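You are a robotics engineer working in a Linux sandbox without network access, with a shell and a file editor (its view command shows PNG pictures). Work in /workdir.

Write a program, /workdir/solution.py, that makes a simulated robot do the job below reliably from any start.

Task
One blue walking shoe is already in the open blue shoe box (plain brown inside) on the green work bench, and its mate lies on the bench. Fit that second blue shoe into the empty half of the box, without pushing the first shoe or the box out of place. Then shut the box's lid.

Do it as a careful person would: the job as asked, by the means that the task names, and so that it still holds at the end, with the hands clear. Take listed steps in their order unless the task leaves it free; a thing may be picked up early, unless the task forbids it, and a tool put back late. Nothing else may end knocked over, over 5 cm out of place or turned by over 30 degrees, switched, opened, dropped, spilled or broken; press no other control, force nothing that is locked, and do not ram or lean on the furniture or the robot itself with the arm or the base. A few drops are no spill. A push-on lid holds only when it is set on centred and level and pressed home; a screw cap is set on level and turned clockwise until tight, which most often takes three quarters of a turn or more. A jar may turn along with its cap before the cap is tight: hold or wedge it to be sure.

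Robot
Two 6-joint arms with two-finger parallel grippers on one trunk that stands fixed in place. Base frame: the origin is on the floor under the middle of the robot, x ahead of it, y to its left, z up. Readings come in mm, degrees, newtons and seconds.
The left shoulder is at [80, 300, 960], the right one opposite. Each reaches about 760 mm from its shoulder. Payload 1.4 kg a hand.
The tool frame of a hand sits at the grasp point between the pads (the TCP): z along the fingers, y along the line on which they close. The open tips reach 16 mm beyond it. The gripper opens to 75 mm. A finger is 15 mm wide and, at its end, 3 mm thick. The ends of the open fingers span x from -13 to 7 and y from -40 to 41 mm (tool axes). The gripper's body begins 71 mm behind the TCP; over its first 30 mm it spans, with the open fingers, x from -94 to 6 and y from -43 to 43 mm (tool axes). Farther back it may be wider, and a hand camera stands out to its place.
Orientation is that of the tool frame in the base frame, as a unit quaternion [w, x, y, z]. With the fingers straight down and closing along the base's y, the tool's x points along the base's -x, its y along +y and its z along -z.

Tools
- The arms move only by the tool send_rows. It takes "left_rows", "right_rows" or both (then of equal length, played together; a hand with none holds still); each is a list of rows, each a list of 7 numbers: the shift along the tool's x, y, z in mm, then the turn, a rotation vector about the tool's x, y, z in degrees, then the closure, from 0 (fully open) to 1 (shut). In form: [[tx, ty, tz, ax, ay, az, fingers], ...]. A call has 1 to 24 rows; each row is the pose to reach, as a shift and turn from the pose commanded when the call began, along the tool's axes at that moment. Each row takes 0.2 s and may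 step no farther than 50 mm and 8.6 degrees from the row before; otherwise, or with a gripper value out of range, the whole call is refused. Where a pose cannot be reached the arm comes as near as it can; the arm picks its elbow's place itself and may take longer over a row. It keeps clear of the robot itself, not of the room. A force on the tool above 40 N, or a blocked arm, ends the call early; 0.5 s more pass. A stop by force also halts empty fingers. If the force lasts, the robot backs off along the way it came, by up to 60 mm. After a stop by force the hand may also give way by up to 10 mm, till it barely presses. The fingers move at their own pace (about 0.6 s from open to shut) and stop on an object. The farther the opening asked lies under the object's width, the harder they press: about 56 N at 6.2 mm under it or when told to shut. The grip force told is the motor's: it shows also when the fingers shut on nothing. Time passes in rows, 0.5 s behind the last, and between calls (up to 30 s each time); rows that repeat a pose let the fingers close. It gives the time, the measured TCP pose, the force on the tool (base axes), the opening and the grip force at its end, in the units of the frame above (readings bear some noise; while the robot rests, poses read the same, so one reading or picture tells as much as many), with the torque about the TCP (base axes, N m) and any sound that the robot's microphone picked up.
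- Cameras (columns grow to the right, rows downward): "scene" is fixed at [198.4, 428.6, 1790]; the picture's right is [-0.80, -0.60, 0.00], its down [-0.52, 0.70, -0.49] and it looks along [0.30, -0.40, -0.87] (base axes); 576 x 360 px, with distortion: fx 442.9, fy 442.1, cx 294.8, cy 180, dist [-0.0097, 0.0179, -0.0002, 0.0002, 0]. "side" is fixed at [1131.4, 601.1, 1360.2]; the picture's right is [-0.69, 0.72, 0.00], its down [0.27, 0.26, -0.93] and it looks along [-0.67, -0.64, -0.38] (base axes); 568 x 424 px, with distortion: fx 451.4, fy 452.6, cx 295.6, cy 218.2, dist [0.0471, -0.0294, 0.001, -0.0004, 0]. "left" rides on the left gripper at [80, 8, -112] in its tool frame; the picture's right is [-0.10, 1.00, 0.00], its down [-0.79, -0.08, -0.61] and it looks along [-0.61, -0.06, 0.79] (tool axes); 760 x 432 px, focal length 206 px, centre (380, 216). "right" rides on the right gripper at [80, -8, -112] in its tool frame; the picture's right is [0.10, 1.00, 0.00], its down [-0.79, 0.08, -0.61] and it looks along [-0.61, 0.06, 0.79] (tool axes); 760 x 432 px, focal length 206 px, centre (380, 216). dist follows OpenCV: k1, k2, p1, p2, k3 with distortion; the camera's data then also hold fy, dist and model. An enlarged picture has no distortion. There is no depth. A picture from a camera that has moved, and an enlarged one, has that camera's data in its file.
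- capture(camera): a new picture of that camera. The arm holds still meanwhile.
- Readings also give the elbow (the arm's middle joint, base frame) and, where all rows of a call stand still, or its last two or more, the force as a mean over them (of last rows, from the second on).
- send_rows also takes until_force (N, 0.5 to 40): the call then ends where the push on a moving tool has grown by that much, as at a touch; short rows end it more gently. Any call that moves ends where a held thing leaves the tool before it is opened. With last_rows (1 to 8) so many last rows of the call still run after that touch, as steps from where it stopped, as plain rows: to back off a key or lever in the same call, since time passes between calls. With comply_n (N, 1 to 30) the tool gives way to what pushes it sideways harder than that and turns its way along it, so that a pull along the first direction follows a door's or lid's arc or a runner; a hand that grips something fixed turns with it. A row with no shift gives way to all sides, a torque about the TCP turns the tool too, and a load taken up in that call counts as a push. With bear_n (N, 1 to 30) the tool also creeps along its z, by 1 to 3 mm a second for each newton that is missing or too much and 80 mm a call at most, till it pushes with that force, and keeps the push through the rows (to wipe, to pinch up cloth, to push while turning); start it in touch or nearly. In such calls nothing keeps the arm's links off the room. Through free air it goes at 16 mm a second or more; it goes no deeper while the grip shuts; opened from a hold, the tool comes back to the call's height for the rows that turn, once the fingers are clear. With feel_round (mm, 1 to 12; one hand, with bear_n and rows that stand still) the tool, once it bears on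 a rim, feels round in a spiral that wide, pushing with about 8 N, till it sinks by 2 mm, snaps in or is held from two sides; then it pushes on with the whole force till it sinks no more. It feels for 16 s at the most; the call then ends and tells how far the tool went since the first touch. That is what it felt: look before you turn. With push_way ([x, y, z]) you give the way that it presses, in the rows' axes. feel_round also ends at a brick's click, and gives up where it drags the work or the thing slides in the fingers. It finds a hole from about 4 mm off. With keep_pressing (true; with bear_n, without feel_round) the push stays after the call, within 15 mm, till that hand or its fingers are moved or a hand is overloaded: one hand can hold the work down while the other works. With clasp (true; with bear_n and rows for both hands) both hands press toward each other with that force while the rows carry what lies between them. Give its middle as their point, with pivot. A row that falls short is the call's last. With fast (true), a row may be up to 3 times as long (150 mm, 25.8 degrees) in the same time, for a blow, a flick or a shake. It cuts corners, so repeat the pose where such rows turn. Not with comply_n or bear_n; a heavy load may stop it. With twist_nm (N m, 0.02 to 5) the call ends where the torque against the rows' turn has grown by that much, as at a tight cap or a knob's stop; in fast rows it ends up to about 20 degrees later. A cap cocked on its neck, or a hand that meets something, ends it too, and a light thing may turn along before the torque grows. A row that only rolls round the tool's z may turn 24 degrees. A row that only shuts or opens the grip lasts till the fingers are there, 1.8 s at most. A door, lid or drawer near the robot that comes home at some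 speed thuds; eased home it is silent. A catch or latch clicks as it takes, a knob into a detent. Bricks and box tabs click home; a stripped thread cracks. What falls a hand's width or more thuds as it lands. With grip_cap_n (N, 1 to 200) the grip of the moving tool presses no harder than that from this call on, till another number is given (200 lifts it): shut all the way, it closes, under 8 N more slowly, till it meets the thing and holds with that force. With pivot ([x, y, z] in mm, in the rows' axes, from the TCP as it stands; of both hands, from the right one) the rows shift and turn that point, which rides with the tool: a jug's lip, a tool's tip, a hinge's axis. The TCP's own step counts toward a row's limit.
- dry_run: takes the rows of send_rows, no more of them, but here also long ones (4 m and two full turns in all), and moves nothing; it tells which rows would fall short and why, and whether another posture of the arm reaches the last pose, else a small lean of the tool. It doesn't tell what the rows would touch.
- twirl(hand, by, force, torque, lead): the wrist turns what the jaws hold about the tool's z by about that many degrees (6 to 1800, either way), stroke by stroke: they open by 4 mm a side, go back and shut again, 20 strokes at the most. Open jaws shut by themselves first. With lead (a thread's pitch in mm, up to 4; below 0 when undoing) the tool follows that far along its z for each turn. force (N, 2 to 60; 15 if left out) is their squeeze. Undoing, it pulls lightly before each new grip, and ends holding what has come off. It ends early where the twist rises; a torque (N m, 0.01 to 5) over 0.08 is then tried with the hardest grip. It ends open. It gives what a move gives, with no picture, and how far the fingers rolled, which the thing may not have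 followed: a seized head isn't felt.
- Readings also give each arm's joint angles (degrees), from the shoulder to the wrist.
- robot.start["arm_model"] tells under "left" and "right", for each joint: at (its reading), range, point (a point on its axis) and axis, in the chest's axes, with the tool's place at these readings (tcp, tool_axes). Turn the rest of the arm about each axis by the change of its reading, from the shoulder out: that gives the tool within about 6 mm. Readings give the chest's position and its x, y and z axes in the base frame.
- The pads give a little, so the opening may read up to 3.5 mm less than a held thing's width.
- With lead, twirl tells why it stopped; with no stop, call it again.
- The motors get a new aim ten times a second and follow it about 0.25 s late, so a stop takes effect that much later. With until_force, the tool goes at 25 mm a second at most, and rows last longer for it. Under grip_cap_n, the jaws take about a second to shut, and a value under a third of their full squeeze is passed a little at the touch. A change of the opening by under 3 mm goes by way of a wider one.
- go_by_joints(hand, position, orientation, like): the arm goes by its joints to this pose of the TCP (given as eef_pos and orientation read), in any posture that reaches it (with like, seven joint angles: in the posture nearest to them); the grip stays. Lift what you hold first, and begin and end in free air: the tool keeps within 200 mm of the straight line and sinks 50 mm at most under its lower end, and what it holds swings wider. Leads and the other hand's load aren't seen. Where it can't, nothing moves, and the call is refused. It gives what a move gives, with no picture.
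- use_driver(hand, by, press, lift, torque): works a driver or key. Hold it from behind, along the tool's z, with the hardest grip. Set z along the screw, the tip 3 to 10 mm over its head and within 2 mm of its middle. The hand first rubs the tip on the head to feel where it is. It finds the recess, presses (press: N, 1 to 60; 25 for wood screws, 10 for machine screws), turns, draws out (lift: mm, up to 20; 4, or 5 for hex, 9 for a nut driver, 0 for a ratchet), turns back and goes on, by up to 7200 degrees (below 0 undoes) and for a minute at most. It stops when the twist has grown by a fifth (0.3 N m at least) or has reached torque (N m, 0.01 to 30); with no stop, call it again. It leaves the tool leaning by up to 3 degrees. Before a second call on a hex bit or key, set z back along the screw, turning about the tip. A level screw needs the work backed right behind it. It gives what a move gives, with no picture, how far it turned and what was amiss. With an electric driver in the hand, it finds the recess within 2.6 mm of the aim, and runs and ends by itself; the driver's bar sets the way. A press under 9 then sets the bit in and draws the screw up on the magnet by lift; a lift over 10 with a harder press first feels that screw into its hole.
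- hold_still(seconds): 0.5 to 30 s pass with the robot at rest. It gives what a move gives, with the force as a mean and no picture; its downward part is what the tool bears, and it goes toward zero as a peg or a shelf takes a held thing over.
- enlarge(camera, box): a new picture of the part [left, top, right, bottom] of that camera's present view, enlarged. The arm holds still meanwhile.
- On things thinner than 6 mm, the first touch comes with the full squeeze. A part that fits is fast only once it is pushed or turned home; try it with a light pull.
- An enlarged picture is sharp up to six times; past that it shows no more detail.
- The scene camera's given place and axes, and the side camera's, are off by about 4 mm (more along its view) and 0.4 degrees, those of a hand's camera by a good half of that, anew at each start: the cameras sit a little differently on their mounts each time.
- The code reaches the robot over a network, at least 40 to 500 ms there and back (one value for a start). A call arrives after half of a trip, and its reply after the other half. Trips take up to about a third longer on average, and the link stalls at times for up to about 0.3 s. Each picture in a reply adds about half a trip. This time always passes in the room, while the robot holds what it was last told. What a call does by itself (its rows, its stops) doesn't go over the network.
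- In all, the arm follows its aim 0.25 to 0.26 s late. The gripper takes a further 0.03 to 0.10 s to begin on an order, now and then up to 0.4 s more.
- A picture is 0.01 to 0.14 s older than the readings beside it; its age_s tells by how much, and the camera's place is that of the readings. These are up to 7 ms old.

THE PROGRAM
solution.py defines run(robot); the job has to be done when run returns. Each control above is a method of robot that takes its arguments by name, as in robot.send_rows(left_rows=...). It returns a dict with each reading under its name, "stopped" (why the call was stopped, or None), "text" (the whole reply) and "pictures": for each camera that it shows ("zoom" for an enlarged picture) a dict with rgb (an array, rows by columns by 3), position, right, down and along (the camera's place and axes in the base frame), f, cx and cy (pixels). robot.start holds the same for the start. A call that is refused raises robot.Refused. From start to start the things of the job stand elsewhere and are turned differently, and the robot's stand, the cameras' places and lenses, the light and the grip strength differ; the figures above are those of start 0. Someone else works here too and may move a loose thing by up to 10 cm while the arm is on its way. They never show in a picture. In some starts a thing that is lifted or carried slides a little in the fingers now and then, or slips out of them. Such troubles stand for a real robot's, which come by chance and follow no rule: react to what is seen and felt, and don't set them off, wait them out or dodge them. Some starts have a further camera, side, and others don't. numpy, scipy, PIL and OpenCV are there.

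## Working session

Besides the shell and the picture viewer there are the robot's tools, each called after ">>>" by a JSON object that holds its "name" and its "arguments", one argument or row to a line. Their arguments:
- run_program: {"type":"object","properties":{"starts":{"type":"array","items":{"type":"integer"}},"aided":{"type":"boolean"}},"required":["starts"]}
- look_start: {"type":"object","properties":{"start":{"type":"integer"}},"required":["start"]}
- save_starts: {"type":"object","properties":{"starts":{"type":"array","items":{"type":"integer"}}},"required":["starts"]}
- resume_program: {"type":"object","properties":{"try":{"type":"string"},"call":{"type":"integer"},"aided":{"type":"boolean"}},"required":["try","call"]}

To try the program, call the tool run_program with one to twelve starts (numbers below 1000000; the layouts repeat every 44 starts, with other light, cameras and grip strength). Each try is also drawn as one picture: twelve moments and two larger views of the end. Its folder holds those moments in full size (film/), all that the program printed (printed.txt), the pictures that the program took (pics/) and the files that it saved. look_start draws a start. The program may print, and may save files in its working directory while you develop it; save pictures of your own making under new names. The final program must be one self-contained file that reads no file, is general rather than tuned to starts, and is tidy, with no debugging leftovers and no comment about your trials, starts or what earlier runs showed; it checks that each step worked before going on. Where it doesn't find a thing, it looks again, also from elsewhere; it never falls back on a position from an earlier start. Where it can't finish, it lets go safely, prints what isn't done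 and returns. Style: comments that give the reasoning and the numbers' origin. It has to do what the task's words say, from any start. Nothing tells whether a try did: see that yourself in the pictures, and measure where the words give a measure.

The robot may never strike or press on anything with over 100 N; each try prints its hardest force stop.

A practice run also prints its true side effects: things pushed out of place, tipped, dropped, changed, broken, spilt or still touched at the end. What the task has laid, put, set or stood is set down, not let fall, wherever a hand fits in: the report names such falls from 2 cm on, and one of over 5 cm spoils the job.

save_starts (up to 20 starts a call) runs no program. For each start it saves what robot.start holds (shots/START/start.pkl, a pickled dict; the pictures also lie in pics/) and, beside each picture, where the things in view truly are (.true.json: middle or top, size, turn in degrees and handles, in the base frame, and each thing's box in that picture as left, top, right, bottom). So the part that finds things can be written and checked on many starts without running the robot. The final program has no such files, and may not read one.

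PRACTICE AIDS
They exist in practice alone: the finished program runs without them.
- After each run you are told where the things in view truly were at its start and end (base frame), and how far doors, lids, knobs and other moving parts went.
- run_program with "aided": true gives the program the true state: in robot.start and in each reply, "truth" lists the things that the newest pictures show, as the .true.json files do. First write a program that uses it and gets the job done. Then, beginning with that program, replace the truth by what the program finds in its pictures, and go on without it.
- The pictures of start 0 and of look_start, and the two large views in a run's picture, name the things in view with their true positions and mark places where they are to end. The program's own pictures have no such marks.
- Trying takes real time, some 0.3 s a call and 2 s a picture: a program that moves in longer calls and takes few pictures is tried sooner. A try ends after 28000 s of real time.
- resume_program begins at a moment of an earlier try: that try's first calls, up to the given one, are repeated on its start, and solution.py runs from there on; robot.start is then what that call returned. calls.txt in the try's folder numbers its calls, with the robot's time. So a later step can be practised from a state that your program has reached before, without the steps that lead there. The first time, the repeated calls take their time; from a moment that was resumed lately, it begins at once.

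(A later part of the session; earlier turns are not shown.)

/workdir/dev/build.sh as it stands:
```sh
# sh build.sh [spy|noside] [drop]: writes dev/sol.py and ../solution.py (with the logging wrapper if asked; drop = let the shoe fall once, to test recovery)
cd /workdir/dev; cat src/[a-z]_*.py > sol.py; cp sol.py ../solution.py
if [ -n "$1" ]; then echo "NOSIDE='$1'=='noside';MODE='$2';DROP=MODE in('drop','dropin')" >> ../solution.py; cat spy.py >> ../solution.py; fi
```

```bash
cd /workdir/dev; cat calls.py; python3 calls.py 037_start484 114 128; python3 calls.py 037_start484 134 150
```

```text
from sol import *
import pickle,sys
np.set_printoptions(suppress=True,precision=1,linewidth=200)
L,C=pickle.load(open(f'../runs/{sys.argv[1]}/log.pkl','rb'))
for i in range(int(sys.argv[2]),min(int(sys.argv[3]),len(C))+1):
    n,k,o=C[i-1]
    if n=='send_rows' and 'hand' in o:
        h=o['hand'];print(i,h[0],len(k[h+'_rows']),'q',o['q'].round().astype(int),'lead',o['aim']-o['q'],'p',np.array(o[h+'_eef_pos']).round().astype(int),'F',np.array(o[h+'_contact_force']).round().astype(int),o[h+'_finger_gap'],(o['stopped'] or '')[:60])
        if len(sys.argv)>4: print([l for l in o['text'].split('\n') if not l.startswith(('left_','right_','chest','time'))])
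115 l 14 q [-33  49  59  40 -34  33] lead [ 0.1  1.1 -1.5  0.8 -0.5 -0.2] p [489 -65 907] F [ 4 -2  2] 41.9 
119 l 3 q [-34  58  44  48 -34  33] lead [-0.2  1.4 -2.5  1.1  0.2 -0.4] p [497 -83 890] F [ 4 -2  2] 41.9 
120 l 1 q [-34  58  44  48 -33  33] lead [-0.2  1.6 -2.9  1.2  0.2 -0.5] p [496 -84 888] F [-6  5 -1] 41.9 
121 l 1 q [-34  58  45  47 -33  33] lead [-0.3  1.8 -3.8  2.   0.3 -0.6] p [496 -83 885] F [ 5 -2  1] 41.9 
122 l 2 q [-34  59  45  48 -33  33] lead [-0.3  1.8 -3.6  2.2  0.3 -0.6] p [494 -82 883] F [-3  2  0] 41.9 
126 l 2 q [-35  59  46  47 -32  33] lead [-0.2  0.4 -2.7  1.4  0.3 -0.6] p [489 -83 874] F [-3  2 -1] 41.9 
128 l 15 q [ 54 -11 100  65   0   0] lead [ 0.4 -0.9  0.4  1.   0.2 -0.5] p [ 223  527 1048] F [3 2 3] 41.9 
135 l 16 q [-33  49  59  41 -35  32] lead [ 0.1  1.  -1.   0.9  0.5 -0.5] p [487 -67 910] F [-7  3  0] 41.9 
139 l 4 q [-34  59  44  48 -33  33] lead [-0.3  1.5 -3.1  1.6  0.3 -0.1] p [498 -80 886] F [-14   9  -1] 41.9 
140 l 2 q [-34  60  42  50 -33  33] lead [-0.2  1.2 -2.3  1.  -0.  -0.1] p [496 -82 886] F [-14  10  -2] 41.9 
141 l 1 q [-34  60  42  49 -33  33] lead [-0.3  0.7 -1.9  0.8 -0.1 -0.2] p [499 -84 887] F [ 8 -4  1] 41.9 
142 l 1 q [-34  60  42  49 -33  33] lead [-0.3  0.3 -1.9  0.6 -0.3 -0.3] p [499 -84 888] F [0 0 0] 41.9 
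146 l 1 q [-35  59  44  48 -33  34] lead [-0.3 -0.4 -1.9  0.8 -0.  -0.3] p [495 -87 886] F [13 -8  1] 41.9 
147 l 1 q [-35  58  43  48 -33  34] lead [-0.3 -0.8 -1.1  0.4  0.2 -0.5] p [495 -88 893] F [12 -6  1] 41.9 
148 l 7 q [-35  58  58  34 -33  34] lead [-0.4 -0.4 -1.   0.3  0.7 -1. ] p [490 -88 838] F [ 6 -3  1] 41.9 
149 l 1 q [-35  58  58  34 -32  33] lead [-0.5  0.1 -1.1  0.5  0.7 -0.9] p [489 -88 836] F [ 7 -2  2] 41.9 
150 l 1 q [-36  58  58  34 -32  33] lead [-0.3  0.5 -1.5  0.3  0.4 -0.8] p [486 -88 834] F [-5  4  0] 41.9 
```

```bash
cd /workdir/dev; sh build.sh spy; cat sum.sh
```

```text
cd /workdir/runs; for d in $1_*; do echo -n "$d: "; grep ' slid ' $d/dbg.txt | grep -v Looking | tr -d '[]' | awk '{d=sqrt($4*$4+$5*$5); if(d>m)m=d; e=$7-$9; if(e<0)e=-e; if(e>n)n=e} END{printf "max slide %.1f, lid off plan %.0f; ", m, n}'; grep see_lid $d/dbg.txt | grep -o 'lid[+-][0-9]*' | tr '\n' ' '; tail -1 $d/dbg.txt; done
```

>>> {"name": "run_program", "arguments": {
  "starts": [949,950,951,952,953,954,955,956,957,958,959,960],
  "aided": true
}}

```text
start 949: the program ran to its end; ended at 347 s after 177 calls; force stops 0; side effects: none; picture: runs/038_start949/film.png
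truly, at the start (base frame, mm): walking shoe middle [449.0, -396.0, 819.0], turned 112.0 degrees; blue shoe box top [493.0, -57.0, 783.0], turned -7.0 degrees; blue shoe box lid middle [517.0, 154.0, 948.0], turned to 150.0 degrees (shut 0.0, open 150.0); olive duster middle [656.0, 234.0, 793.0], its own corners [[718.0, 296.0, 781.0], [599.0, 275.0, 782.0], [599.0, 205.0, 782.0], [720.0, 199.0, 782.0]], 36% lying open; middle bench drawer middle [456.0, 120.0, 662.0], slid to 0.0 (shut 0.0, open 330.0); school shoe middle [671.0, 375.0, 815.0], turned 4.0 degrees; walking shoe middle [502.0, -5.0, 823.0], turned -7.0 degrees; right bench drawer middle [456.0, -387.0, 662.0], slid to 0.0 (shut 0.0, open 330.0); school shoe middle [669.0, 485.0, 815.0], turned 4.0 degrees; sole brush middle [600.0, -482.0, 797.0], turned -70.0 degrees; blue shoe box middle [493.0, -57.0, 833.0], turned -7.0 degrees; left bench drawer middle [456.0, 627.0, 662.0], slid to 0.0 (shut 0.0, open 330.0); dark shoe brush middle [830.0, 230.0, 799.0], turned -84.0 degrees
truly, at the end (base frame, mm): walking shoe middle [492.0, -108.0, 823.0], turned 173.0 degrees; blue shoe box lid middle [492.0, -64.0, 887.0], turned to -0.0 degrees (shut 0.0, open 150.0)
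truly, parts that move: blue shoe box lid turns from 0 (shut) to 150 (open) degrees: 150 at the start, -0 to 150 on the way, -0 at the end; middle bench drawer slides from 0 (shut) to 330 (open) mm: 0 at the start, 0 to 0 on the way, 0 at the end; right bench drawer slides from 0 (shut) to 330 (open) mm: 0 at the start, 0 to 0 on the way, 0 at the end; left bench drawer slides from 0 (shut) to 330 (open) mm: 0 at the start, 0 to 0 on the way, 0 at the end; right small cupboard door turns from 0 (shut) to 112 (open) degrees: 0 at the start, 0 to 0 on the way, 0 at the end; left small cupboard door turns from 0 (shut) to 112 (open) degrees: 0 at the start, 0 to 0 on the way, 0 at the end
Looking again: the right arm did not get there (stopped in row 17 (right hand): the held thing left the tool; the commanded pose is now the measured one).
Done: both shoes are in the box, and its lid is shut.

start 950: the program ran to its end; ended at 228 s after 142 calls; force stops 0; side effects: none; picture: runs/038_start950/film.png
truly, at the start (base frame, mm): walking shoe middle [486.0, -366.0, 819.0], turned -14.0 degrees; blue shoe box top [454.0, -122.0, 783.0], turned -90.0 degrees; blue shoe box lid middle [666.0, -122.0, 948.0], turned to 150.0 degrees (shut 0.0, open 150.0); middle bench drawer middle [506.0, 120.0, 662.0], slid to 0.0 (shut 0.0, open 330.0); sole brush middle [549.0, -580.0, 797.0], turned -70.0 degrees; olive duster middle [706.0, 234.0, 793.0], its own corners [[768.0, 296.0, 781.0], [649.0, 275.0, 782.0], [649.0, 205.0, 782.0], [770.0, 199.0, 782.0]], 36% lying open; school shoe middle [721.0, 375.0, 815.0], turned 4.0 degrees; school shoe middle [719.0, 485.0, 815.0], turned 4.0 degrees; right bench drawer middle [506.0, -387.0, 662.0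], slid to 0.0 (shut 0.0, open 330.0); left bench drawer middle [506.0, 627.0, 662.0], slid to 0.0 (shut 0.0, open 330.0); tie of the olive duster middle [805.0, 230.0, 782.0]; blue shoe box middle [454.0, -122.0, 833.0], turned -90.0 degrees
truly, at the end (base frame, mm): walking shoe middle [405.0, -122.0, 823.0], turned 89.0 degrees; blue shoe box top [454.0, -122.0, 783.0], turned -90.0 degrees; blue shoe box lid middle [447.0, -122.0, 887.0], turned to -0.0 degrees (shut 0.0, open 150.0); sole brush middle [549.0, -580.0, 797.0], turned -70.0 degrees
truly, parts that move: blue shoe box lid turns from 0 (shut) to 150 (open) degrees: 150 at the start, -0 to 150 on the way, -0 at the end; middle bench drawer slides from 0 (shut) to 330 (open) mm: 0 at the start, 0 to 0 on the way, 0 at the end; right bench drawer slides from 0 (shut) to 330 (open) mm: 0 at the start, 0 to 0 on the way, 0 at the end; left bench drawer slides from 0 (shut) to 330 (open) mm: 0 at the start, 0 to 0 on the way, 0 at the end; right small cupboard door turns from 0 (shut) to 112 (open) degrees: 0 at the start, 0 to 0 on the way, 0 at the end; left small cupboard door turns from 0 (shut) to 112 (open) degrees: 0 at the start, 0 to 0 on the way, 0 at the end
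Done: both shoes are in the box, and its lid is shut.

start 951: the program ran to its end; ended at 241 s after 143 calls; force stops 0; side effects: none; picture: runs/038_start951/film.png
truly, at the start (base frame, mm): walking shoe middle [426.0, -399.0, 819.0], turned 58.0 degrees; blue shoe box lid middle [582.0, -176.0, 948.0], turned to 150.0 degrees (shut 0.0, open 150.0); middle bench drawer middle [506.0, 170.0, 662.0], slid to 0.0 (shut 0.0, open 330.0); sole brush middle [588.0, -530.0, 797.0], turned -70.0 degrees; olive duster middle [706.0, 284.0, 793.0], its own corners [[768.0, 346.0, 781.0], [649.0, 325.0, 782.0], [649.0, 255.0, 782.0], [770.0, 249.0, 782.0]], 36% lying open; blue shoe box middle [606.0, 35.0, 833.0], turned 174.0 degrees; school shoe middle [721.0, 425.0, 815.0], turned 4.0 degrees; walking shoe middle [597.0, -17.0, 823.0], turned 174.0 degrees; right bench drawer middle [506.0, -337.0, 662.0], slid to 0.0 (shut 0.0, open 330.0); school shoe middle [719.0, 535.0, 815.0], turned 4.0 degrees; tie of the olive duster middle [805.0, 280.0, 782.0]
truly, at the end (base frame, mm): walking shoe middle [606.0, 84.0, 823.0], turned -6.0 degrees; blue shoe box lid middle [607.0, 42.0, 887.0], turned to -0.0 degrees (shut 0.0, open 150.0); sole brush middle [588.0, -530.0, 797.0], turned -70.0 degrees
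truly, parts that move: blue shoe box lid turns from 0 (shut) to 150 (open) degrees: 150 at the start, -0 to 150 on the way, -0 at the end; middle bench drawer slides from 0 (shut) to 330 (open) mm: 0 at the start, 0 to 0 on the way, 0 at the end; right bench drawer slides from 0 (shut) to 330 (open) mm: 0 at the start, 0 to 0 on the way, 0 at the end; right small cupboard door turns from 0 (shut) to 112 (open) degrees: 0 at the start, 0 to 0 on the way, 0 at the end; left small cupboard door turns from 0 (shut) to 112 (open) degrees: 0 at the start, 0 to 0 on the way, 0 at the end
Done: both shoes are in the box, and its lid is shut.

start 952: the program ran to its end; ended at 362 s after 219 calls; force stops 0; side effects: none; picture: runs/038_start952/film.png
truly, at the start (base frame, mm): walking shoe middle [589.0, -248.0, 819.0], turned 157.0 degrees; blue shoe box lid middle [715.0, -207.0, 948.0], turned to 150.0 degrees (shut 0.0, open 150.0); right bench drawer middle [556.0, -337.0, 662.0], slid to 0.0 (shut 0.0, open 330.0); middle bench drawer middle [556.0, 170.0, 662.0], slid to 0.0 (shut 0.0, open 330.0); sole brush middle [700.0, -488.0, 797.0], turned -70.0 degrees; olive duster middle [756.0, 284.0, 793.0], its own corners [[818.0, 346.0, 781.0], [699.0, 325.0, 782.0], [699.0, 255.0, 782.0], [820.0, 249.0, 782.0]], 36% lying open; walking shoe middle [680.0, -51.0, 823.0], turned -168.0 degrees; school shoe middle [771.0, 425.0, 815.0], turned 4.0 degrees; blue shoe box middle [672.0, 1.0, 833.0], turned -168.0 degrees
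truly, at the end (base frame, mm): walking shoe middle [665.0, 48.0, 823.0], turned 12.0 degrees; blue shoe box lid middle [671.0, 8.0, 887.0], turned to -0.0 degrees (shut 0.0, open 150.0)
truly, parts that move: blue shoe box lid turns from 0 (shut) to 150 (open) degrees: 150 at the start, -0 to 150 on the way, -0 at the end; right bench drawer slides from 0 (shut) to 330 (open) mm: 0 at the start, 0 to 0 on the way, 0 at the end; middle bench drawer slides from 0 (shut) to 330 (open) mm: 0 at the start, 0 to 0 on the way, 0 at the end; right small cupboard door turns from 0 (shut) to 112 (open) degrees: 0 at the start, 0 to 0 on the way, 0 at the end; left small cupboard door turns from 0 (shut) to 112 (open) degrees: 0 at the start, 0 to 0 on the way, 0 at the end
Done: both shoes are in the box, and its lid is shut.

start 953: the program ran to its end; ended at 273 s after 146 calls; force stops 0; side effects: none; picture: runs/038_start953/film.png
truly, at the start (base frame, mm): walking shoe middle [517.0, -330.0, 819.0], turned -162.0 degrees; blue shoe box top [530.0, 59.0, 783.0], turned -123.0 degrees; blue shoe box lid middle [707.0, -58.0, 948.0], turned to 150.0 degrees (shut 0.0, open 150.0); middle bench drawer middle [506.0, 220.0, 662.0], slid to 0.0 (shut 0.0, open 330.0); blue shoe box middle [530.0, 59.0, 833.0], turned -123.0 degrees; olive duster middle [706.0, 334.0, 793.0], its own corners [[768.0, 396.0, 781.0], [649.0, 375.0, 782.0], [649.0, 305.0, 782.0], [770.0, 299.0, 782.0]], 36% lying open; walking shoe middle [572.0, 27.0, 823.0], turned -123.0 degrees; sole brush middle [650.0, -526.0, 797.0], turned -70.0 degrees; school shoe middle [721.0, 475.0, 815.0], turned 4.0 degrees; right bench drawer middle [506.0, -287.0, 662.0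], slid to 0.0 (shut 0.0, open 330.0); tie of the olive duster middle [805.0, 330.0, 782.0]; school shoe middle [719.0, 585.0, 815.0], turned 4.0 degrees
truly, at the end (base frame, mm): walking shoe middle [492.0, 81.0, 823.0], turned -124.0 degrees; blue shoe box top [530.0, 59.0, 783.0], turned -124.0 degrees; blue shoe box lid middle [524.0, 63.0, 887.0], turned to -0.0 degrees (shut 0.0, open 150.0)
truly, parts that move: blue shoe box lid turns from 0 (shut) to 150 (open) degrees: 150 at the start, -0 to 150 on the way, -0 at the end; middle bench drawer slides from 0 (shut) to 330 (open) mm: 0 at the start, 0 to 0 on the way, 0 at the end; right bench drawer slides from 0 (shut) to 330 (open) mm: 0 at the start, 0 to 0 on the way, 0 at the end; right small cupboard door turns from 0 (shut) to 112 (open) degrees: 0 at the start, 0 to 0 on the way, 0 at the end; left small cupboard door turns from 0 (shut) to 112 (open) degrees: 0 at the start, 0 to 0 on the way, 0 at the end
Done: both shoes are in the box, and its lid is shut.

start 954: the program ran to its end; ended at 325 s after 189 calls; force stops 0; side effects: none; picture: runs/038_start954/film.png
truly, at the start (base frame, mm): walking shoe middle [415.0, -384.0, 819.0], turned -131.0 degrees; blue shoe box top [655.0, -15.0, 783.0], turned 118.0 degrees; blue shoe box lid middle [467.0, -114.0, 948.0], turned to 150.0 degrees (shut 0.0, open 150.0); middle bench drawer middle [506.0, 170.0, 662.0], slid to 0.0 (shut 0.0, open 330.0); olive duster middle [706.0, 284.0, 793.0], its own corners [[768.0, 346.0, 781.0], [649.0, 325.0, 782.0], [649.0, 255.0, 782.0], [770.0, 249.0, 782.0]], 36% lying open; sole brush middle [618.0, -530.0, 797.0], turned -70.0 degrees; school shoe middle [721.0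, 425.0, 815.0], turned 4.0 degrees; right bench drawer middle [506.0, -337.0, 662.0], slid to 0.0 (shut 0.0, open 330.0); walking shoe middle [607.0, -37.0, 823.0], turned 118.0 degrees; school shoe middle [719.0, 535.0, 815.0], turned 4.0 degrees; blue shoe box middle [655.0, -15.0, 833.0], turned 118.0 degrees; tie of the olive duster middle [805.0, 280.0, 782.0]
truly, at the end (base frame, mm): walking shoe middle [701.0, 18.0, 823.0], turned -60.0 degrees; blue shoe box lid middle [661.0, -12.0, 887.0], turned to -0.0 degrees (shut 0.0, open 150.0)
truly, parts that move: blue shoe box lid turns from 0 (shut) to 150 (open) degrees: 150 at the start, -0 to 150 on the way, -0 at the end; middle bench drawer slides from 0 (shut) to 330 (open) mm: 0 at the start, 0 to 0 on the way, 0 at the end; right bench drawer slides from 0 (shut) to 330 (open) mm: 0 at the start, 0 to 0 on the way, 0 at the end; right small cupboard door turns from 0 (shut) to 112 (open) degrees: 0 at the start, 0 to 0 on the way, 0 at the end; left small cupboard door turns from 0 (shut) to 112 (open) degrees: 0 at the start, 0 to 0 on the way, 0 at the end
Done: both shoes are in the box, and its lid is shut.

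start 955: the program ran to its end; ended at 217 s after 140 calls; force stops 0; side effects: none; picture: runs/038_start955/film.png
truly, at the start (base frame, mm): walking shoe middle [528.0, -280.0, 819.0], turned -47.0 degrees; blue shoe box top [665.0, 60.0, 783.0], turned 25.0 degrees; blue shoe box lid middle [575.0, 253.0, 948.0], turned to 150.0 degrees (shut 0.0, open 150.0); middle bench drawer middle [556.0, 220.0, 662.0], slid to 0.0 (shut 0.0, open 330.0); sole brush middle [700.0, -411.0, 797.0], turned -70.0 degrees; right bench drawer middle [556.0, -287.0, 662.0], slid to 0.0 (shut 0.0, open 330.0); walking shoe middle [645.0, 109.0, 823.0], turned 25.0 degrees; blue shoe box middle [665.0, 60.0, 833.0], turned 25.0 degrees
truly, at the end (base frame, mm): walking shoe middle [679.0, 12.0, 823.0], turned 26.0 degrees; blue shoe box lid middle [668.0, 54.0, 887.0], turned to -0.0 degrees (shut 0.0, open 150.0)
truly, parts that move: blue shoe box lid turns from 0 (shut) to 150 (open) degrees: 150 at the start, -0 to 150 on the way, -0 at the end; middle bench drawer slides from 0 (shut) to 330 (open) mm: 0 at the start, 0 to 0 on the way, 0 at the end; right bench drawer slides from 0 (shut) to 330 (open) mm: 0 at the start, 0 to 0 on the way, 0 at the end; right small cupboard door turns from 0 (shut) to 112 (open) degrees: 0 at the start, 0 to 0 on the way, 0 at the end; left small cupboard door turns from 0 (shut) to 112 (open) degrees: 0 at the start, 0 to 0 on the way, 0 at the end
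Done: both shoes are in the box, and its lid is shut.

start 956: the program ran to its end; ended at 421 s after 276 calls; force stops 0; side effects: none; picture: runs/038_start956/film.png
truly, at the start (base frame, mm): walking shoe middle [535.0, -300.0, 819.0], turned 180.0 degrees; blue shoe box top [648.0, -62.0, 783.0], turned 36.0 degrees; blue shoe box lid middle [522.0, 109.0, 948.0], turned to 150.0 degrees (shut 0.0, open 150.0); right bench drawer middle [556.0, -337.0, 662.0], slid to 0.0 (shut 0.0, open 330.0); middle bench drawer middle [556.0, 170.0, 662.0], slid to 0.0 (shut 0.0, open 330.0); sole brush middle [655.0, -530.0, 797.0], turned -70.0 degrees; blue shoe box middle [648.0, -62.0, 833.0], turned 36.0 degrees; olive duster middle [756.0, 284.0, 793.0], its own corners [[818.0, 346.0, 781.0], [699.0, 325.0, 782.0], [699.0, 255.0, 782.0], [820.0, 249.0, 782.0]], 36% lying open; walking shoe middle [619.0, -18.0, 823.0], turned 36.0 degrees; school shoe middle [771.0, 425.0, 815.0], turned 4.0 degrees
truly, at the end (base frame, mm): walking shoe middle [670.0, -109.0, 823.0], turned 37.0 degrees; blue shoe box lid middle [652.0, -68.0, 887.0], turned to -0.0 degrees (shut 0.0, open 150.0)
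truly, parts that move: blue shoe box lid turns from 0 (shut) to 150 (open) degrees: 150 at the start, -0 to 150 on the way, -0 at the end; right bench drawer slides from 0 (shut) to 330 (open) mm: 0 at the start, 0 to 0 on the way, 0 at the end; middle bench drawer slides from 0 (shut) to 330 (open) mm: 0 at the start, 0 to 0 on the way, 0 at the end; right small cupboard door turns from 0 (shut) to 112 (open) degrees: 0 at the start, 0 to 0 on the way, 0 at the end; left small cupboard door turns from 0 (shut) to 112 (open) degrees: 0 at the start, 0 to 0 on the way, 0 at the end; left bench drawer slides from 0 (shut) to 330 (open) mm: 0 at the start, 0 to 0 on the way, 0 at the end
Looking again: the shoe is no longer where it was.
Looking again: the right arm did not get there (stopped in row 1 (right hand): the held thing left the tool; the commanded pose is now the measured one).
Looking again: the shoe has slid to the fingers' ends.
Done: both shoes are in the box, and its lid is shut.

start 957: the program ran to its end; ended at 233 s after 144 calls; force stops 0; side effects: none; picture: runs/038_start957/film.png
truly, at the start (base frame, mm): walking shoe middle [504.0, -325.0, 819.0], turned -10.0 degrees; blue shoe box top [481.0, 48.0, 783.0], turned -72.0 degrees; blue shoe box lid middle [683.0, 113.0, 948.0], turned to 150.0 degrees (shut 0.0, open 150.0); olive duster middle [656.0, 334.0, 793.0], its own corners [[718.0, 396.0, 781.0], [599.0, 375.0, 782.0], [599.0, 305.0, 782.0], [720.0, 299.0, 782.0]], 36% lying open; blue shoe box middle [481.0, 48.0, 833.0], turned -72.0 degrees; walking shoe middle [532.0, 61.0, 823.0], turned -72.0 degrees; school shoe middle [671.0, 475.0, 815.0], turned 4.0 degrees; sole brush middle [644.0, -480.0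, 797.0], turned -70.0 degrees; right bench drawer middle [456.0, -287.0, 662.0], slid to 0.0 (shut 0.0, open 330.0); tie of the olive duster middle [755.0, 330.0, 782.0]; school shoe middle [669.0, 585.0, 815.0], turned 4.0 degrees
truly, at the end (base frame, mm): walking shoe middle [435.0, 31.0, 823.0], turned 108.0 degrees; blue shoe box top [481.0, 48.0, 783.0], turned -72.0 degrees; blue shoe box lid middle [474.0, 46.0, 887.0], turned to -0.0 degrees (shut 0.0, open 150.0)
truly, parts that move: blue shoe box lid turns from 0 (shut) to 150 (open) degrees: 150 at the start, -0 to 150 on the way, -0 at the end; right bench drawer slides from 0 (shut) to 330 (open) mm: 0 at the start, 0 to 0 on the way, 0 at the end; right small cupboard door turns from 0 (shut) to 112 (open) degrees: 0 at the start, 0 to 0 on the way, 0 at the end; left small cupboard door turns from 0 (shut) to 112 (open) degrees: 0 at the start, 0 to 0 on the way, 0 at the end
Done: both shoes are in the box, and its lid is shut.

start 958: the program ran to its end; ended at 234 s after 140 calls; force stops 0; side effects: none; picture: runs/038_start958/film.png
truly, at the start (base frame, mm): walking shoe middle [501.0, -485.0, 819.0], turned -27.0 degrees; blue shoe box top [575.0, -139.0, 783.0], turned -33.0 degrees; blue shoe box lid middle [690.0, 38.0, 950.0], turned to 149.0 degrees (shut 0.0, open 150.0); middle bench drawer middle [506.0, 120.0, 662.0], slid to 0.0 (shut 0.0, open 330.0); olive duster middle [706.0, 234.0, 793.0], its own corners [[768.0, 296.0, 781.0], [649.0, 275.0, 782.0], [649.0, 205.0, 782.0], [770.0, 199.0, 782.0]], 36% lying open; school shoe middle [721.0, 375.0, 815.0], turned 4.0 degrees; school shoe middle [719.0, 485.0, 815.0], turned 4.0 degrees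; right bench drawer middle [506.0, -387.0, 662.0], slid to 0.0 (shut 0.0, open 330.0); left bench drawer middle [506.0, 627.0, 662.0], slid to 0.0 (shut 0.0, open 330.0); sole brush middle [650.0, -682.0, 797.0], turned -70.0 degrees
truly, at the end (base frame, mm): walking shoe middle [551.0, -181.0, 823.0], turned -33.0 degrees; blue shoe box lid middle [571.0, -145.0, 887.0], turned to -0.0 degrees (shut 0.0, open 150.0)
truly, parts that move: blue shoe box lid turns from 0 (shut) to 150 (open) degrees: 149 at the start, -0 to 149 on the way, -0 at the end; middle bench drawer slides from 0 (shut) to 330 (open) mm: 0 at the start, 0 to 0 on the way, 0 at the end; right bench drawer slides from 0 (shut) to 330 (open) mm: 0 at the start, 0 to 0 on the way, 0 at the end; left bench drawer slides from 0 (shut) to 330 (open) mm: 0 at the start, 0 to 0 on the way, 0 at the end; left small cupboard door turns from 0 (shut) to 112 (open) degrees: -0 at the start, -0 to -0 on the way, -0 at the end; right small cupboard door turns from 0 (shut) to 112 (open) degrees: 0 at the start, 0 to 0 on the way, 0 at the end
Done: both shoes are in the box, and its lid is shut.

start 959: the program ran to its end; ended at 303 s after 223 calls; force stops 0; side effects: none; picture: runs/038_start959/film.png
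truly, at the start (base frame, mm): walking shoe middle [502.0, -224.0, 819.0], turned -12.0 degrees; blue shoe box top [608.0, 77.0, 783.0], turned -7.0 degrees; blue shoe box lid middle [634.0, 288.0, 948.0], turned to 150.0 degrees (shut 0.0, open 150.0); sole brush middle [600.0, -357.0, 797.0], turned -70.0 degrees; right bench drawer middle [456.0, -287.0, 662.0], slid to 0.0 (shut 0.0, open 330.0); middle bench drawer middle [456.0, 220.0, 662.0], slid to 0.0 (shut 0.0, open 330.0); olive duster middle [656.0, 334.0, 793.0], its own corners [[718.0, 396.0, 781.0], [599.0, 375.0, 782.0], [599.0, 305.0, 782.0], [720.0, 299.0, 782.0]], 36% lying open; walking shoe middle [617.0, 129.0, 823.0], turned -7.0 degrees; blue shoe box middle [608.0, 77.0, 833.0], turned -7.0 degrees; school shoe middle [671.0, 475.0, 815.0], turned 4.0 degrees; steel water bowl middle [780.0, -505.0, 813.0], turned -90.0 degrees
truly, at the end (base frame, mm): walking shoe middle [605.0, 27.0, 823.0], turned -7.0 degrees; blue shoe box lid middle [607.0, 70.0, 887.0], turned to -0.0 degrees (shut 0.0, open 150.0)
truly, parts that move: blue shoe box lid turns from 0 (shut) to 150 (open) degrees: 150 at the start, -0 to 150 on the way, -0 at the end; right bench drawer slides from 0 (shut) to 330 (open) mm: 0 at the start, 0 to 0 on the way, 0 at the end; middle bench drawer slides from 0 (shut) to 330 (open) mm: 0 at the start, 0 to 0 on the way, 0 at the end; right small cupboard door turns from 0 (shut) to 112 (open) degrees: 0 at the start, 0 to 0 on the way, 0 at the end; left small cupboard door turns from 0 (shut) to 112 (open) degrees: 0 at the start, 0 to 0 on the way, 0 at the end; left bench drawer slides from 0 (shut) to 330 (open) mm: 0 at the start, 0 to 0 on the way, 0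 at the end
Looking again: the shoe has slid to the fingers' ends.
Done: both shoes are in the box, and its lid is shut.

start 960: the program ran to its end; ended at 423 s after 244 calls; force stops 0; side effects: none; picture: runs/038_start960/film.png
truly, at the start (base frame, mm): walking shoe middle [435.0, -261.0, 819.0], turned -148.0 degrees; blue shoe box top [597.0, 24.0, 783.0], turned -172.0 degrees; blue shoe box lid middle [627.0, -186.0, 948.0], turned to 150.0 degrees (shut 0.0, open 150.0); middle bench drawer middle [506.0, 170.0, 662.0], slid to 0.0 (shut 0.0, open 330.0); right bench drawer middle [506.0, -337.0, 662.0], slid to 0.0 (shut 0.0, open 330.0); olive duster middle [706.0, 284.0, 793.0], its own corners [[768.0, 346.0, 781.0], [649.0, 325.0, 782.0], [649.0, 255.0, 782.0], [770.0, 249.0, 782.0]], 36% lying open; blue shoe box middle [597.0, 24.0, 833.0], turned -172.0 degrees; school shoe middle [721.0, 425.0, 815.0], turned 4.0 degrees; sole brush middle [650.0, -431.0, 797.0], turned -70.0 degrees; walking shoe middle [602.0, -29.0, 823.0], turned -172.0 degrees; school shoe middle [719.0, 535.0, 815.0], turned 4.0 degrees; tie of the olive duster middle [805.0, 280.0, 782.0]; left bench drawer middle [506.0, 677.0, 662.0], slid to 0.0 (shut 0.0, open 330.0)
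truly, at the end (base frame, mm): walking shoe middle [591.0, 70.0, 823.0], turned 9.0 degrees; blue shoe box top [597.0, 24.0, 783.0], turned -172.0 degrees; blue shoe box lid middle [596.0, 31.0, 887.0], turned to -0.0 degrees (shut 0.0, open 150.0)
truly, parts that move: blue shoe box lid turns from 0 (shut) to 150 (open) degrees: 150 at the start, -0 to 150 on the way, -0 at the end; middle bench drawer slides from 0 (shut) to 330 (open) mm: 0 at the start, 0 to 0 on the way, 0 at the end; right bench drawer slides from 0 (shut) to 330 (open) mm: 0 at the start, 0 to 0 on the way, 0 at the end; left bench drawer slides from 0 (shut) to 330 (open) mm: 0 at the start, 0 to 0 on the way, 0 at the end; right small cupboard door turns from 0 (shut) to 112 (open) degrees: 0 at the start, 0 to 0 on the way, 0 at the end; left small cupboard door turns from 0 (shut) to 112 (open) degrees: 0 at the start, 0 to 0 on the way, 0 at the end
Looking again: the shoe is no longer where it was.
Done: both shoes are in the box, and its lid is shut.
```

```bash
cd /workdir/dev; sh sum.sh 038; sh build.sh spy drop
```

```text
038_start949: max slide 2.2, lid off plan 2; lid+1 lid+0 cpu 150 calls 177
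038_start950: max slide 1.5, lid off plan 10; lid+1 lid-0 cpu 115 calls 142
038_start951: max slide 5.4, lid off plan 2; lid+1 lid-1 cpu 114 calls 143
038_start952: max slide 6.0, lid off plan 3; lid+1 lid+2 lid+2 lid-1 cpu 169 calls 219
038_start953: max slide 8.3, lid off plan 14; lid+1 lid-1 cpu 116 calls 146
038_start954: max slide 4.0, lid off plan 2; lid+1 lid-1 cpu 130 calls 189
038_start955: max slide 2.1, lid off plan 2; lid+1 lid+0 cpu 108 calls 140
038_start956: max slide 2.2, lid off plan 2; lid+1 lid-1 cpu 171 calls 276
038_start957: max slide 4.3, lid off plan 6; lid+1 lid-0 cpu 117 calls 144
038_start958: max slide 0.8, lid off plan 2; lid+2 lid+0 cpu 107 calls 140
038_start959: max slide 3.3, lid off plan 3; lid+1 lid-0 cpu 118 calls 223
038_start960: max slide 3.8, lid off plan 2; lid+1 lid+0 lid-0 lid-0 cpu 191 calls 244
```

>>> {"name": "run_program", "arguments": {
  "starts": [961,962,963,964,965,966,967],
  "aided": true
}}

```text
start 961: the program ran to its end; ended at 377 s after 193 calls; force stops 0; side effects: none; picture: runs/039_start961/film.png
truly, at the start (base frame, mm): walking shoe middle [478.0, -339.0, 819.0], turned -152.0 degrees; blue shoe box top [486.0, -38.0, 783.0], turned -21.0 degrees; blue shoe box lid middle [564.0, 160.0, 948.0], turned to 150.0 degrees (shut 0.0, open 150.0); right bench drawer middle [456.0, -337.0, 662.0], slid to 0.0 (shut 0.0, open 330.0); sole brush middle [499.0, -530.0, 797.0], turned -70.0 degrees; blue shoe box middle [486.0, -38.0, 833.0], turned -21.0 degrees; middle bench drawer middle [456.0, 170.0, 662.0], slid to 0.0 (shut 0.0, open 330.0); walking shoe middle [508.0, 10.0, 823.0], turned -21.0 degrees; olive duster middle [656.0, 284.0, 793.0], its own corners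 [[718.0, 346.0, 781.0], [599.0, 325.0, 782.0], [599.0, 255.0, 782.0], [720.0, 249.0, 782.0]], 36% lying open; right small cupboard door middle [824.0, -269.0, 1002.0], turned to 0.0 degrees (shut 0.0, open 112.0)
truly, at the end (base frame, mm): walking shoe middle [473.0, -86.0, 823.0], turned 159.0 degrees; blue shoe box lid middle [484.0, -44.0, 887.0], turned to -0.0 degrees (shut 0.0, open 150.0); sole brush middle [499.0, -530.0, 797.0], turned -70.0 degrees
truly, parts that move: blue shoe box lid turns from 0 (shut) to 150 (open) degrees: 150 at the start, -0 to 150 on the way, -0 at the end; right bench drawer slides from 0 (shut) to 330 (open) mm: 0 at the start, 0 to 0 on the way, 0 at the end; middle bench drawer slides from 0 (shut) to 330 (open) mm: 0 at the start, 0 to 0 on the way, 0 at the end; right small cupboard door turns from 0 (shut) to 112 (open) degrees: 0 at the start, 0 to 0 on the way, 0 at the end; left small cupboard door turns from 0 (shut) to 112 (open) degrees: 0 at the start, 0 to 0 on the way, 0 at the end
Looking again: DEV DROP.
Done: both shoes are in the box, and its lid is shut.

start 962: the program ran to its end; ended at 570 s after 277 calls; force stops 0; side effects: none; picture: runs/039_start962/film.png
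truly, at the start (base frame, mm): walking shoe middle [460.0, -217.0, 819.0], turned 163.0 degrees; blue shoe box lid middle [532.0, -144.0, 948.0], turned to 150.0 degrees (shut 0.0, open 150.0); right bench drawer middle [506.0, -337.0, 662.0], slid to 0.0 (shut 0.0, open 330.0); blue shoe box middle [530.0, 68.0, 833.0], turned -179.0 degrees; middle bench drawer middle [506.0, 170.0, 662.0], slid to 0.0 (shut 0.0, open 330.0); walking shoe middle [528.0, 15.0, 823.0], turned -179.0 degrees; olive duster middle [706.0, 284.0, 793.0], its own corners [[768.0, 346.0, 781.0], [649.0, 325.0, 782.0], [649.0, 255.0, 782.0], [770.0, 249.0, 782.0]], 36% lying open; school shoe middle [721.0, 425.0, 815.0], turned 4.0 degrees; school shoe middle [719.0, 535.0, 815.0], turned 4.0 degrees
truly, at the end (base frame, mm): walking shoe middle [534.0, 112.0, 823.0], turned 0.0 degrees; blue shoe box lid middle [530.0, 75.0, 887.0], turned to -0.0 degrees (shut 0.0, open 150.0)
truly, parts that move: blue shoe box lid turns from 0 (shut) to 150 (open) degrees: 150 at the start, -0 to 150 on the way, -0 at the end; right bench drawer slides from 0 (shut) to 330 (open) mm: 0 at the start, 0 to 0 on the way, 0 at the end; middle bench drawer slides from 0 (shut) to 330 (open) mm: 0 at the start, 0 to 0 on the way, 0 at the end; right small cupboard door turns from 0 (shut) to 112 (open) degrees: 0 at the start, 0 to 0 on the way, 0 at the end; left small cupboard door turns from 0 (shut) to 112 (open) degrees: 0 at the start, 0 to 0 on the way, 0 at the end
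Looking again: DEV DROP.
Done: both shoes are in the box, and its lid is shut.

start 963: the program ran to its end; ended at 582 s after 309 calls; force stops 0; side effects: none; picture: runs/039_start963/film.png
truly, at the start (base frame, mm): walking shoe middle [492.0, -215.0, 819.0], turned -175.0 degrees; blue shoe box top [583.0, 57.0, 783.0], turned -174.0 degrees; blue shoe box lid middle [606.0, -154.0, 948.0], turned to 150.0 degrees (shut 0.0, open 150.0); right bench drawer middle [456.0, -337.0, 662.0], slid to 0.0 (shut 0.0, open 330.0); sole brush middle [600.0, -393.0, 797.0], turned -70.0 degrees; middle bench drawer middle [456.0, 170.0, 662.0], slid to 0.0 (shut 0.0, open 330.0); olive duster middle [656.0, 284.0, 793.0], its own corners [[718.0, 346.0, 781.0], [599.0, 325.0, 782.0], [599.0, 255.0, 782.0], [720.0, 249.0, 782.0]], 36% lying open; school shoe middle [671.0, 425.0, 815.0], turned 4.0 degrees; blue shoe box middle [583.0, 57.0, 833.0], turned -174.0 degrees; walking shoe middle [586.0, 4.0, 823.0], turned -174.0 degrees; school shoe middle [669.0, 535.0, 815.0], turned 4.0 degrees; tie of the olive duster middle [755.0, 280.0, 782.0]; right small cupboard door middle [824.0, -269.0, 1002.0], turned to 0.0 degrees (shut 0.0, open 112.0); dark shoe brush middle [830.0, 280.0, 799.0], turned -84.0 degrees
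truly, at the end (base frame, mm): walking shoe middle [575.0, 108.0, 823.0], turned 8.0 degrees; blue shoe box top [583.0, 57.0, 783.0], turned -174.0 degrees; blue shoe box lid middle [582.0, 64.0, 887.0], turned to -0.0 degrees (shut 0.0, open 150.0)
truly, parts that move: blue shoe box lid turns from 0 (shut) to 150 (open) degrees: 150 at the start, -0 to 150 on the way, -0 at the end; right bench drawer slides from 0 (shut) to 330 (open) mm: 0 at the start, 0 to 0 on the way, 0 at the end; middle bench drawer slides from 0 (shut) to 330 (open) mm: 0 at the start, 0 to 0 on the way, 0 at the end; right small cupboard door turns from 0 (shut) to 112 (open) degrees: 0 at the start, 0 to 0 on the way, 0 at the end; left small cupboard door turns from 0 (shut) to 112 (open) degrees: 0 at the start, 0 to 0 on the way, 0 at the end
Looking again: the shoe is no longer where it was.
Looking again: the right arm did not get there (stopped in row 1 (right hand): the held thing left the tool; the commanded pose is now the measured one).
Looking again: DEV DROP.
Done: both shoes are in the box, and its lid is shut.

start 964: the program ran to its end; ended at 362 s after 177 calls; force stops 0; side effects: none; picture: runs/039_start964/film.png
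truly, at the start (base frame, mm): walking shoe middle [492.0, -350.0, 819.0], turned -13.0 degrees; blue shoe box top [606.0, 18.0, 783.0], turned -3.0 degrees; blue shoe box lid middle [616.0, 230.0, 948.0], turned to 150.0 degrees (shut 0.0, open 150.0); middle bench drawer middle [556.0, 170.0, 662.0], slid to 0.0 (shut 0.0, open 330.0); right bench drawer middle [556.0, -337.0, 662.0], slid to 0.0 (shut 0.0, open 330.0); sole brush middle [700.0, -488.0, 797.0], turned -70.0 degrees; walking shoe middle [612.0, 70.0, 823.0], turned -3.0 degrees; blue shoe box middle [606.0, 18.0, 833.0], turned -3.0 degrees
truly, at the end (base frame, mm): walking shoe middle [595.0, -32.0, 823.0], turned -4.0 degrees; blue shoe box lid middle [606.0, 11.0, 887.0], turned to -0.0 degrees (shut 0.0, open 150.0)
truly, parts that move: blue shoe box lid turns from 0 (shut) to 150 (open) degrees: 150 at the start, -0 to 150 on the way, -0 at the end; middle bench drawer slides from 0 (shut) to 330 (open) mm: 0 at the start, 0 to 0 on the way, 0 at the end; right bench drawer slides from 0 (shut) to 330 (open) mm: 0 at the start, 0 to 0 on the way, 0 at the end; left small cupboard door turns from 0 (shut) to 112 (open) degrees: 0 at the start, 0 to 0 on the way, 0 at the end
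Looking again: DEV DROP.
Done: both shoes are in the box, and its lid is shut.

start 965: the program ran to its end; ended at 328 s after 183 calls; force stops 0; side effects: none; picture: runs/039_start965/film.png
truly, at the start (base frame, mm): walking shoe middle [507.0, -320.0, 819.0], turned 151.0 degrees; blue shoe box top [567.0, 28.0, 783.0], turned 164.0 degrees; blue shoe box lid middle [510.0, -177.0, 948.0], turned to 150.0 degrees (shut 0.0, open 150.0); middle bench drawer middle [506.0, 170.0, 662.0], slid to 0.0 (shut 0.0, open 330.0); olive duster middle [706.0, 284.0, 793.0], its own corners [[768.0, 346.0, 781.0], [649.0, 325.0, 782.0], [649.0, 255.0, 782.0], [770.0, 249.0, 782.0]], 36% lying open; blue shoe box middle [567.0, 28.0, 833.0], turned 164.0 degrees; school shoe middle [721.0, 425.0, 815.0], turned 4.0 degrees; walking shoe middle [550.0, -22.0, 823.0], turned 164.0 degrees; sole brush middle [650.0, -487.0, 797.0], turned -70.0 degrees; right bench drawer middle [506.0, -337.0, 662.0], slid to 0.0 (shut 0.0, open 330.0); school shoe middle [719.0, 535.0, 815.0], turned 4.0 degrees; tie of the olive duster middle [805.0, 280.0, 782.0]
truly, at the end (base frame, mm): walking shoe middle [550.0, 80.0, 832.0], turned -1.0 degrees; blue shoe box top [567.0, 28.0, 783.0], turned 164.0 degrees; blue shoe box lid middle [569.0, 34.0, 887.0], turned to -0.0 degrees (shut 0.0, open 150.0)
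truly, parts that move: blue shoe box lid turns from 0 (shut) to 150 (open) degrees: 150 at the start, -0 to 150 on the way, -0 at the end; middle bench drawer slides from 0 (shut) to 330 (open) mm: 0 at the start, 0 to 0 on the way, 0 at the end; right bench drawer slides from 0 (shut) to 330 (open) mm: 0 at the start, 0 to 0 on the way, 0 at the end; right small cupboard door turns from 0 (shut) to 112 (open) degrees: 0 at the start, 0 to 0 on the way, 0 at the end; left small cupboard door turns from 0 (shut) to 112 (open) degrees: 0 at the start, 0 to 0 on the way, 0 at the end
Looking again: DEV DROP.
Done: both shoes are in the box, and its lid is shut.

start 966: the program ran to its end; ended at 401 s after 251 calls; force stops 0; side effects: none; picture: runs/039_start966/film.png
truly, at the start (base frame, mm): walking shoe middle [473.0, -393.0, 819.0], turned 140.0 degrees; blue shoe box top [605.0, -55.0, 783.0], turned 25.0 degrees; blue shoe box lid middle [517.0, 138.0, 948.0], turned to 150.0 degrees (shut 0.0, open 150.0); middle bench drawer middle [556.0, 170.0, 662.0], slid to 0.0 (shut 0.0, open 330.0); walking shoe middle [586.0, -6.0, 823.0], turned 25.0 degrees; blue shoe box middle [605.0, -55.0, 833.0], turned 25.0 degrees; sole brush middle [700.0, -603.0, 797.0], turned -70.0 degrees; right bench drawer middle [556.0, -337.0, 662.0], slid to 0.0 (shut 0.0, open 330.0)
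truly, at the end (base frame, mm): walking shoe middle [627.0, -99.0, 823.0], turned 25.0 degrees; blue shoe box lid middle [608.0, -61.0, 887.0], turned to -0.0 degrees (shut 0.0, open 150.0)
truly, parts that move: blue shoe box lid turns from 0 (shut) to 150 (open) degrees: 150 at the start, -0 to 150 on the way, -0 at the end; middle bench drawer slides from 0 (shut) to 330 (open) mm: 0 at the start, 0 to 0 on the way, 0 at the end; right bench drawer slides from 0 (shut) to 330 (open) mm: 0 at the start, 0 to 0 on the way, 0 at the end; right small cupboard door turns from 0 (shut) to 112 (open) degrees: 0 at the start, 0 to 0 on the way, 0 at the end; left small cupboard door turns from 0 (shut) to 112 (open) degrees: 0 at the start, 0 to 0 on the way, 0 at the end
Looking again: DEV DROP.
Looking again: the shoe is no longer where it was.
Done: both shoes are in the box, and its lid is shut.

start 967: the program ran to its end; ended at 371 s after 236 calls; force stops 0; side effects: none; picture: runs/039_start967/film.png
truly, at the start (base frame, mm): walking shoe middle [391.0, -462.0, 819.0], turned 80.0 degrees; blue shoe box lid middle [508.0, -213.0, 948.0], turned to 150.0 degrees (shut 0.0, open 150.0); right bench drawer middle [506.0, -387.0, 662.0], slid to 0.0 (shut 0.0, open 330.0); sole brush middle [586.0, -580.0, 797.0], turned -70.0 degrees; middle bench drawer middle [506.0, 120.0, 662.0], slid to 0.0 (shut 0.0, open 330.0); olive duster middle [706.0, 234.0, 793.0], its own corners [[768.0, 296.0, 781.0], [649.0, 275.0, 782.0], [649.0, 205.0, 782.0], [770.0, 199.0, 782.0]], 36% lying open; blue shoe box middle [515.0, -1.0, 833.0], turned 178.0 degrees; school shoe middle [721.0, 375.0, 815.0], turned 4.0 degrees; walking shoe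 middle [510.0, -54.0, 823.0], turned 178.0 degrees; school shoe middle [719.0, 485.0, 815.0], turned 4.0 degrees; left bench drawer middle [506.0, 627.0, 662.0], slid to 0.0 (shut 0.0, open 330.0); tie of the olive duster middle [805.0, 230.0, 782.0]
truly, at the end (base frame, mm): walking shoe middle [509.0, 51.0, 823.0], turned -2.0 degrees; blue shoe box lid middle [515.0, 6.0, 887.0], turned to -0.0 degrees (shut 0.0, open 150.0); sole brush middle [586.0, -580.0, 797.0], turned -70.0 degrees
truly, parts that move: blue shoe box lid turns from 0 (shut) to 150 (open) degrees: 150 at the start, -0 to 150 on the way, -0 at the end; right bench drawer slides from 0 (shut) to 330 (open) mm: 0 at the start, 0 to 0 on the way, 0 at the end; middle bench drawer slides from 0 (shut) to 330 (open) mm: 0 at the start, 0 to 0 on the way, 0 at the end; left bench drawer slides from 0 (shut) to 330 (open) mm: 0 at the start, 0 to 0 on the way, 0 at the end; right small cupboard door turns from 0 (shut) to 112 (open) degrees: 0 at the start, 0 to 0 on the way, 0 at the end; left small cupboard door turns from 0 (shut) to 112 (open) degrees: 0 at the start, 0 to 0 on the way, 0 at the end
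Looking again: the right arm did not get there (stopped in row 1 (right hand): the held thing left the tool; the commanded pose is now the measured one).
Looking again: DEV DROP.
Looking again: the shoe slipped out of the fingers.
Looking again: the right arm did not get there (stopped in row 1 (right hand): the held thing left the tool; the commanded pose is now the measured one).
Done: both shoes are in the box, and its lid is shut.
```

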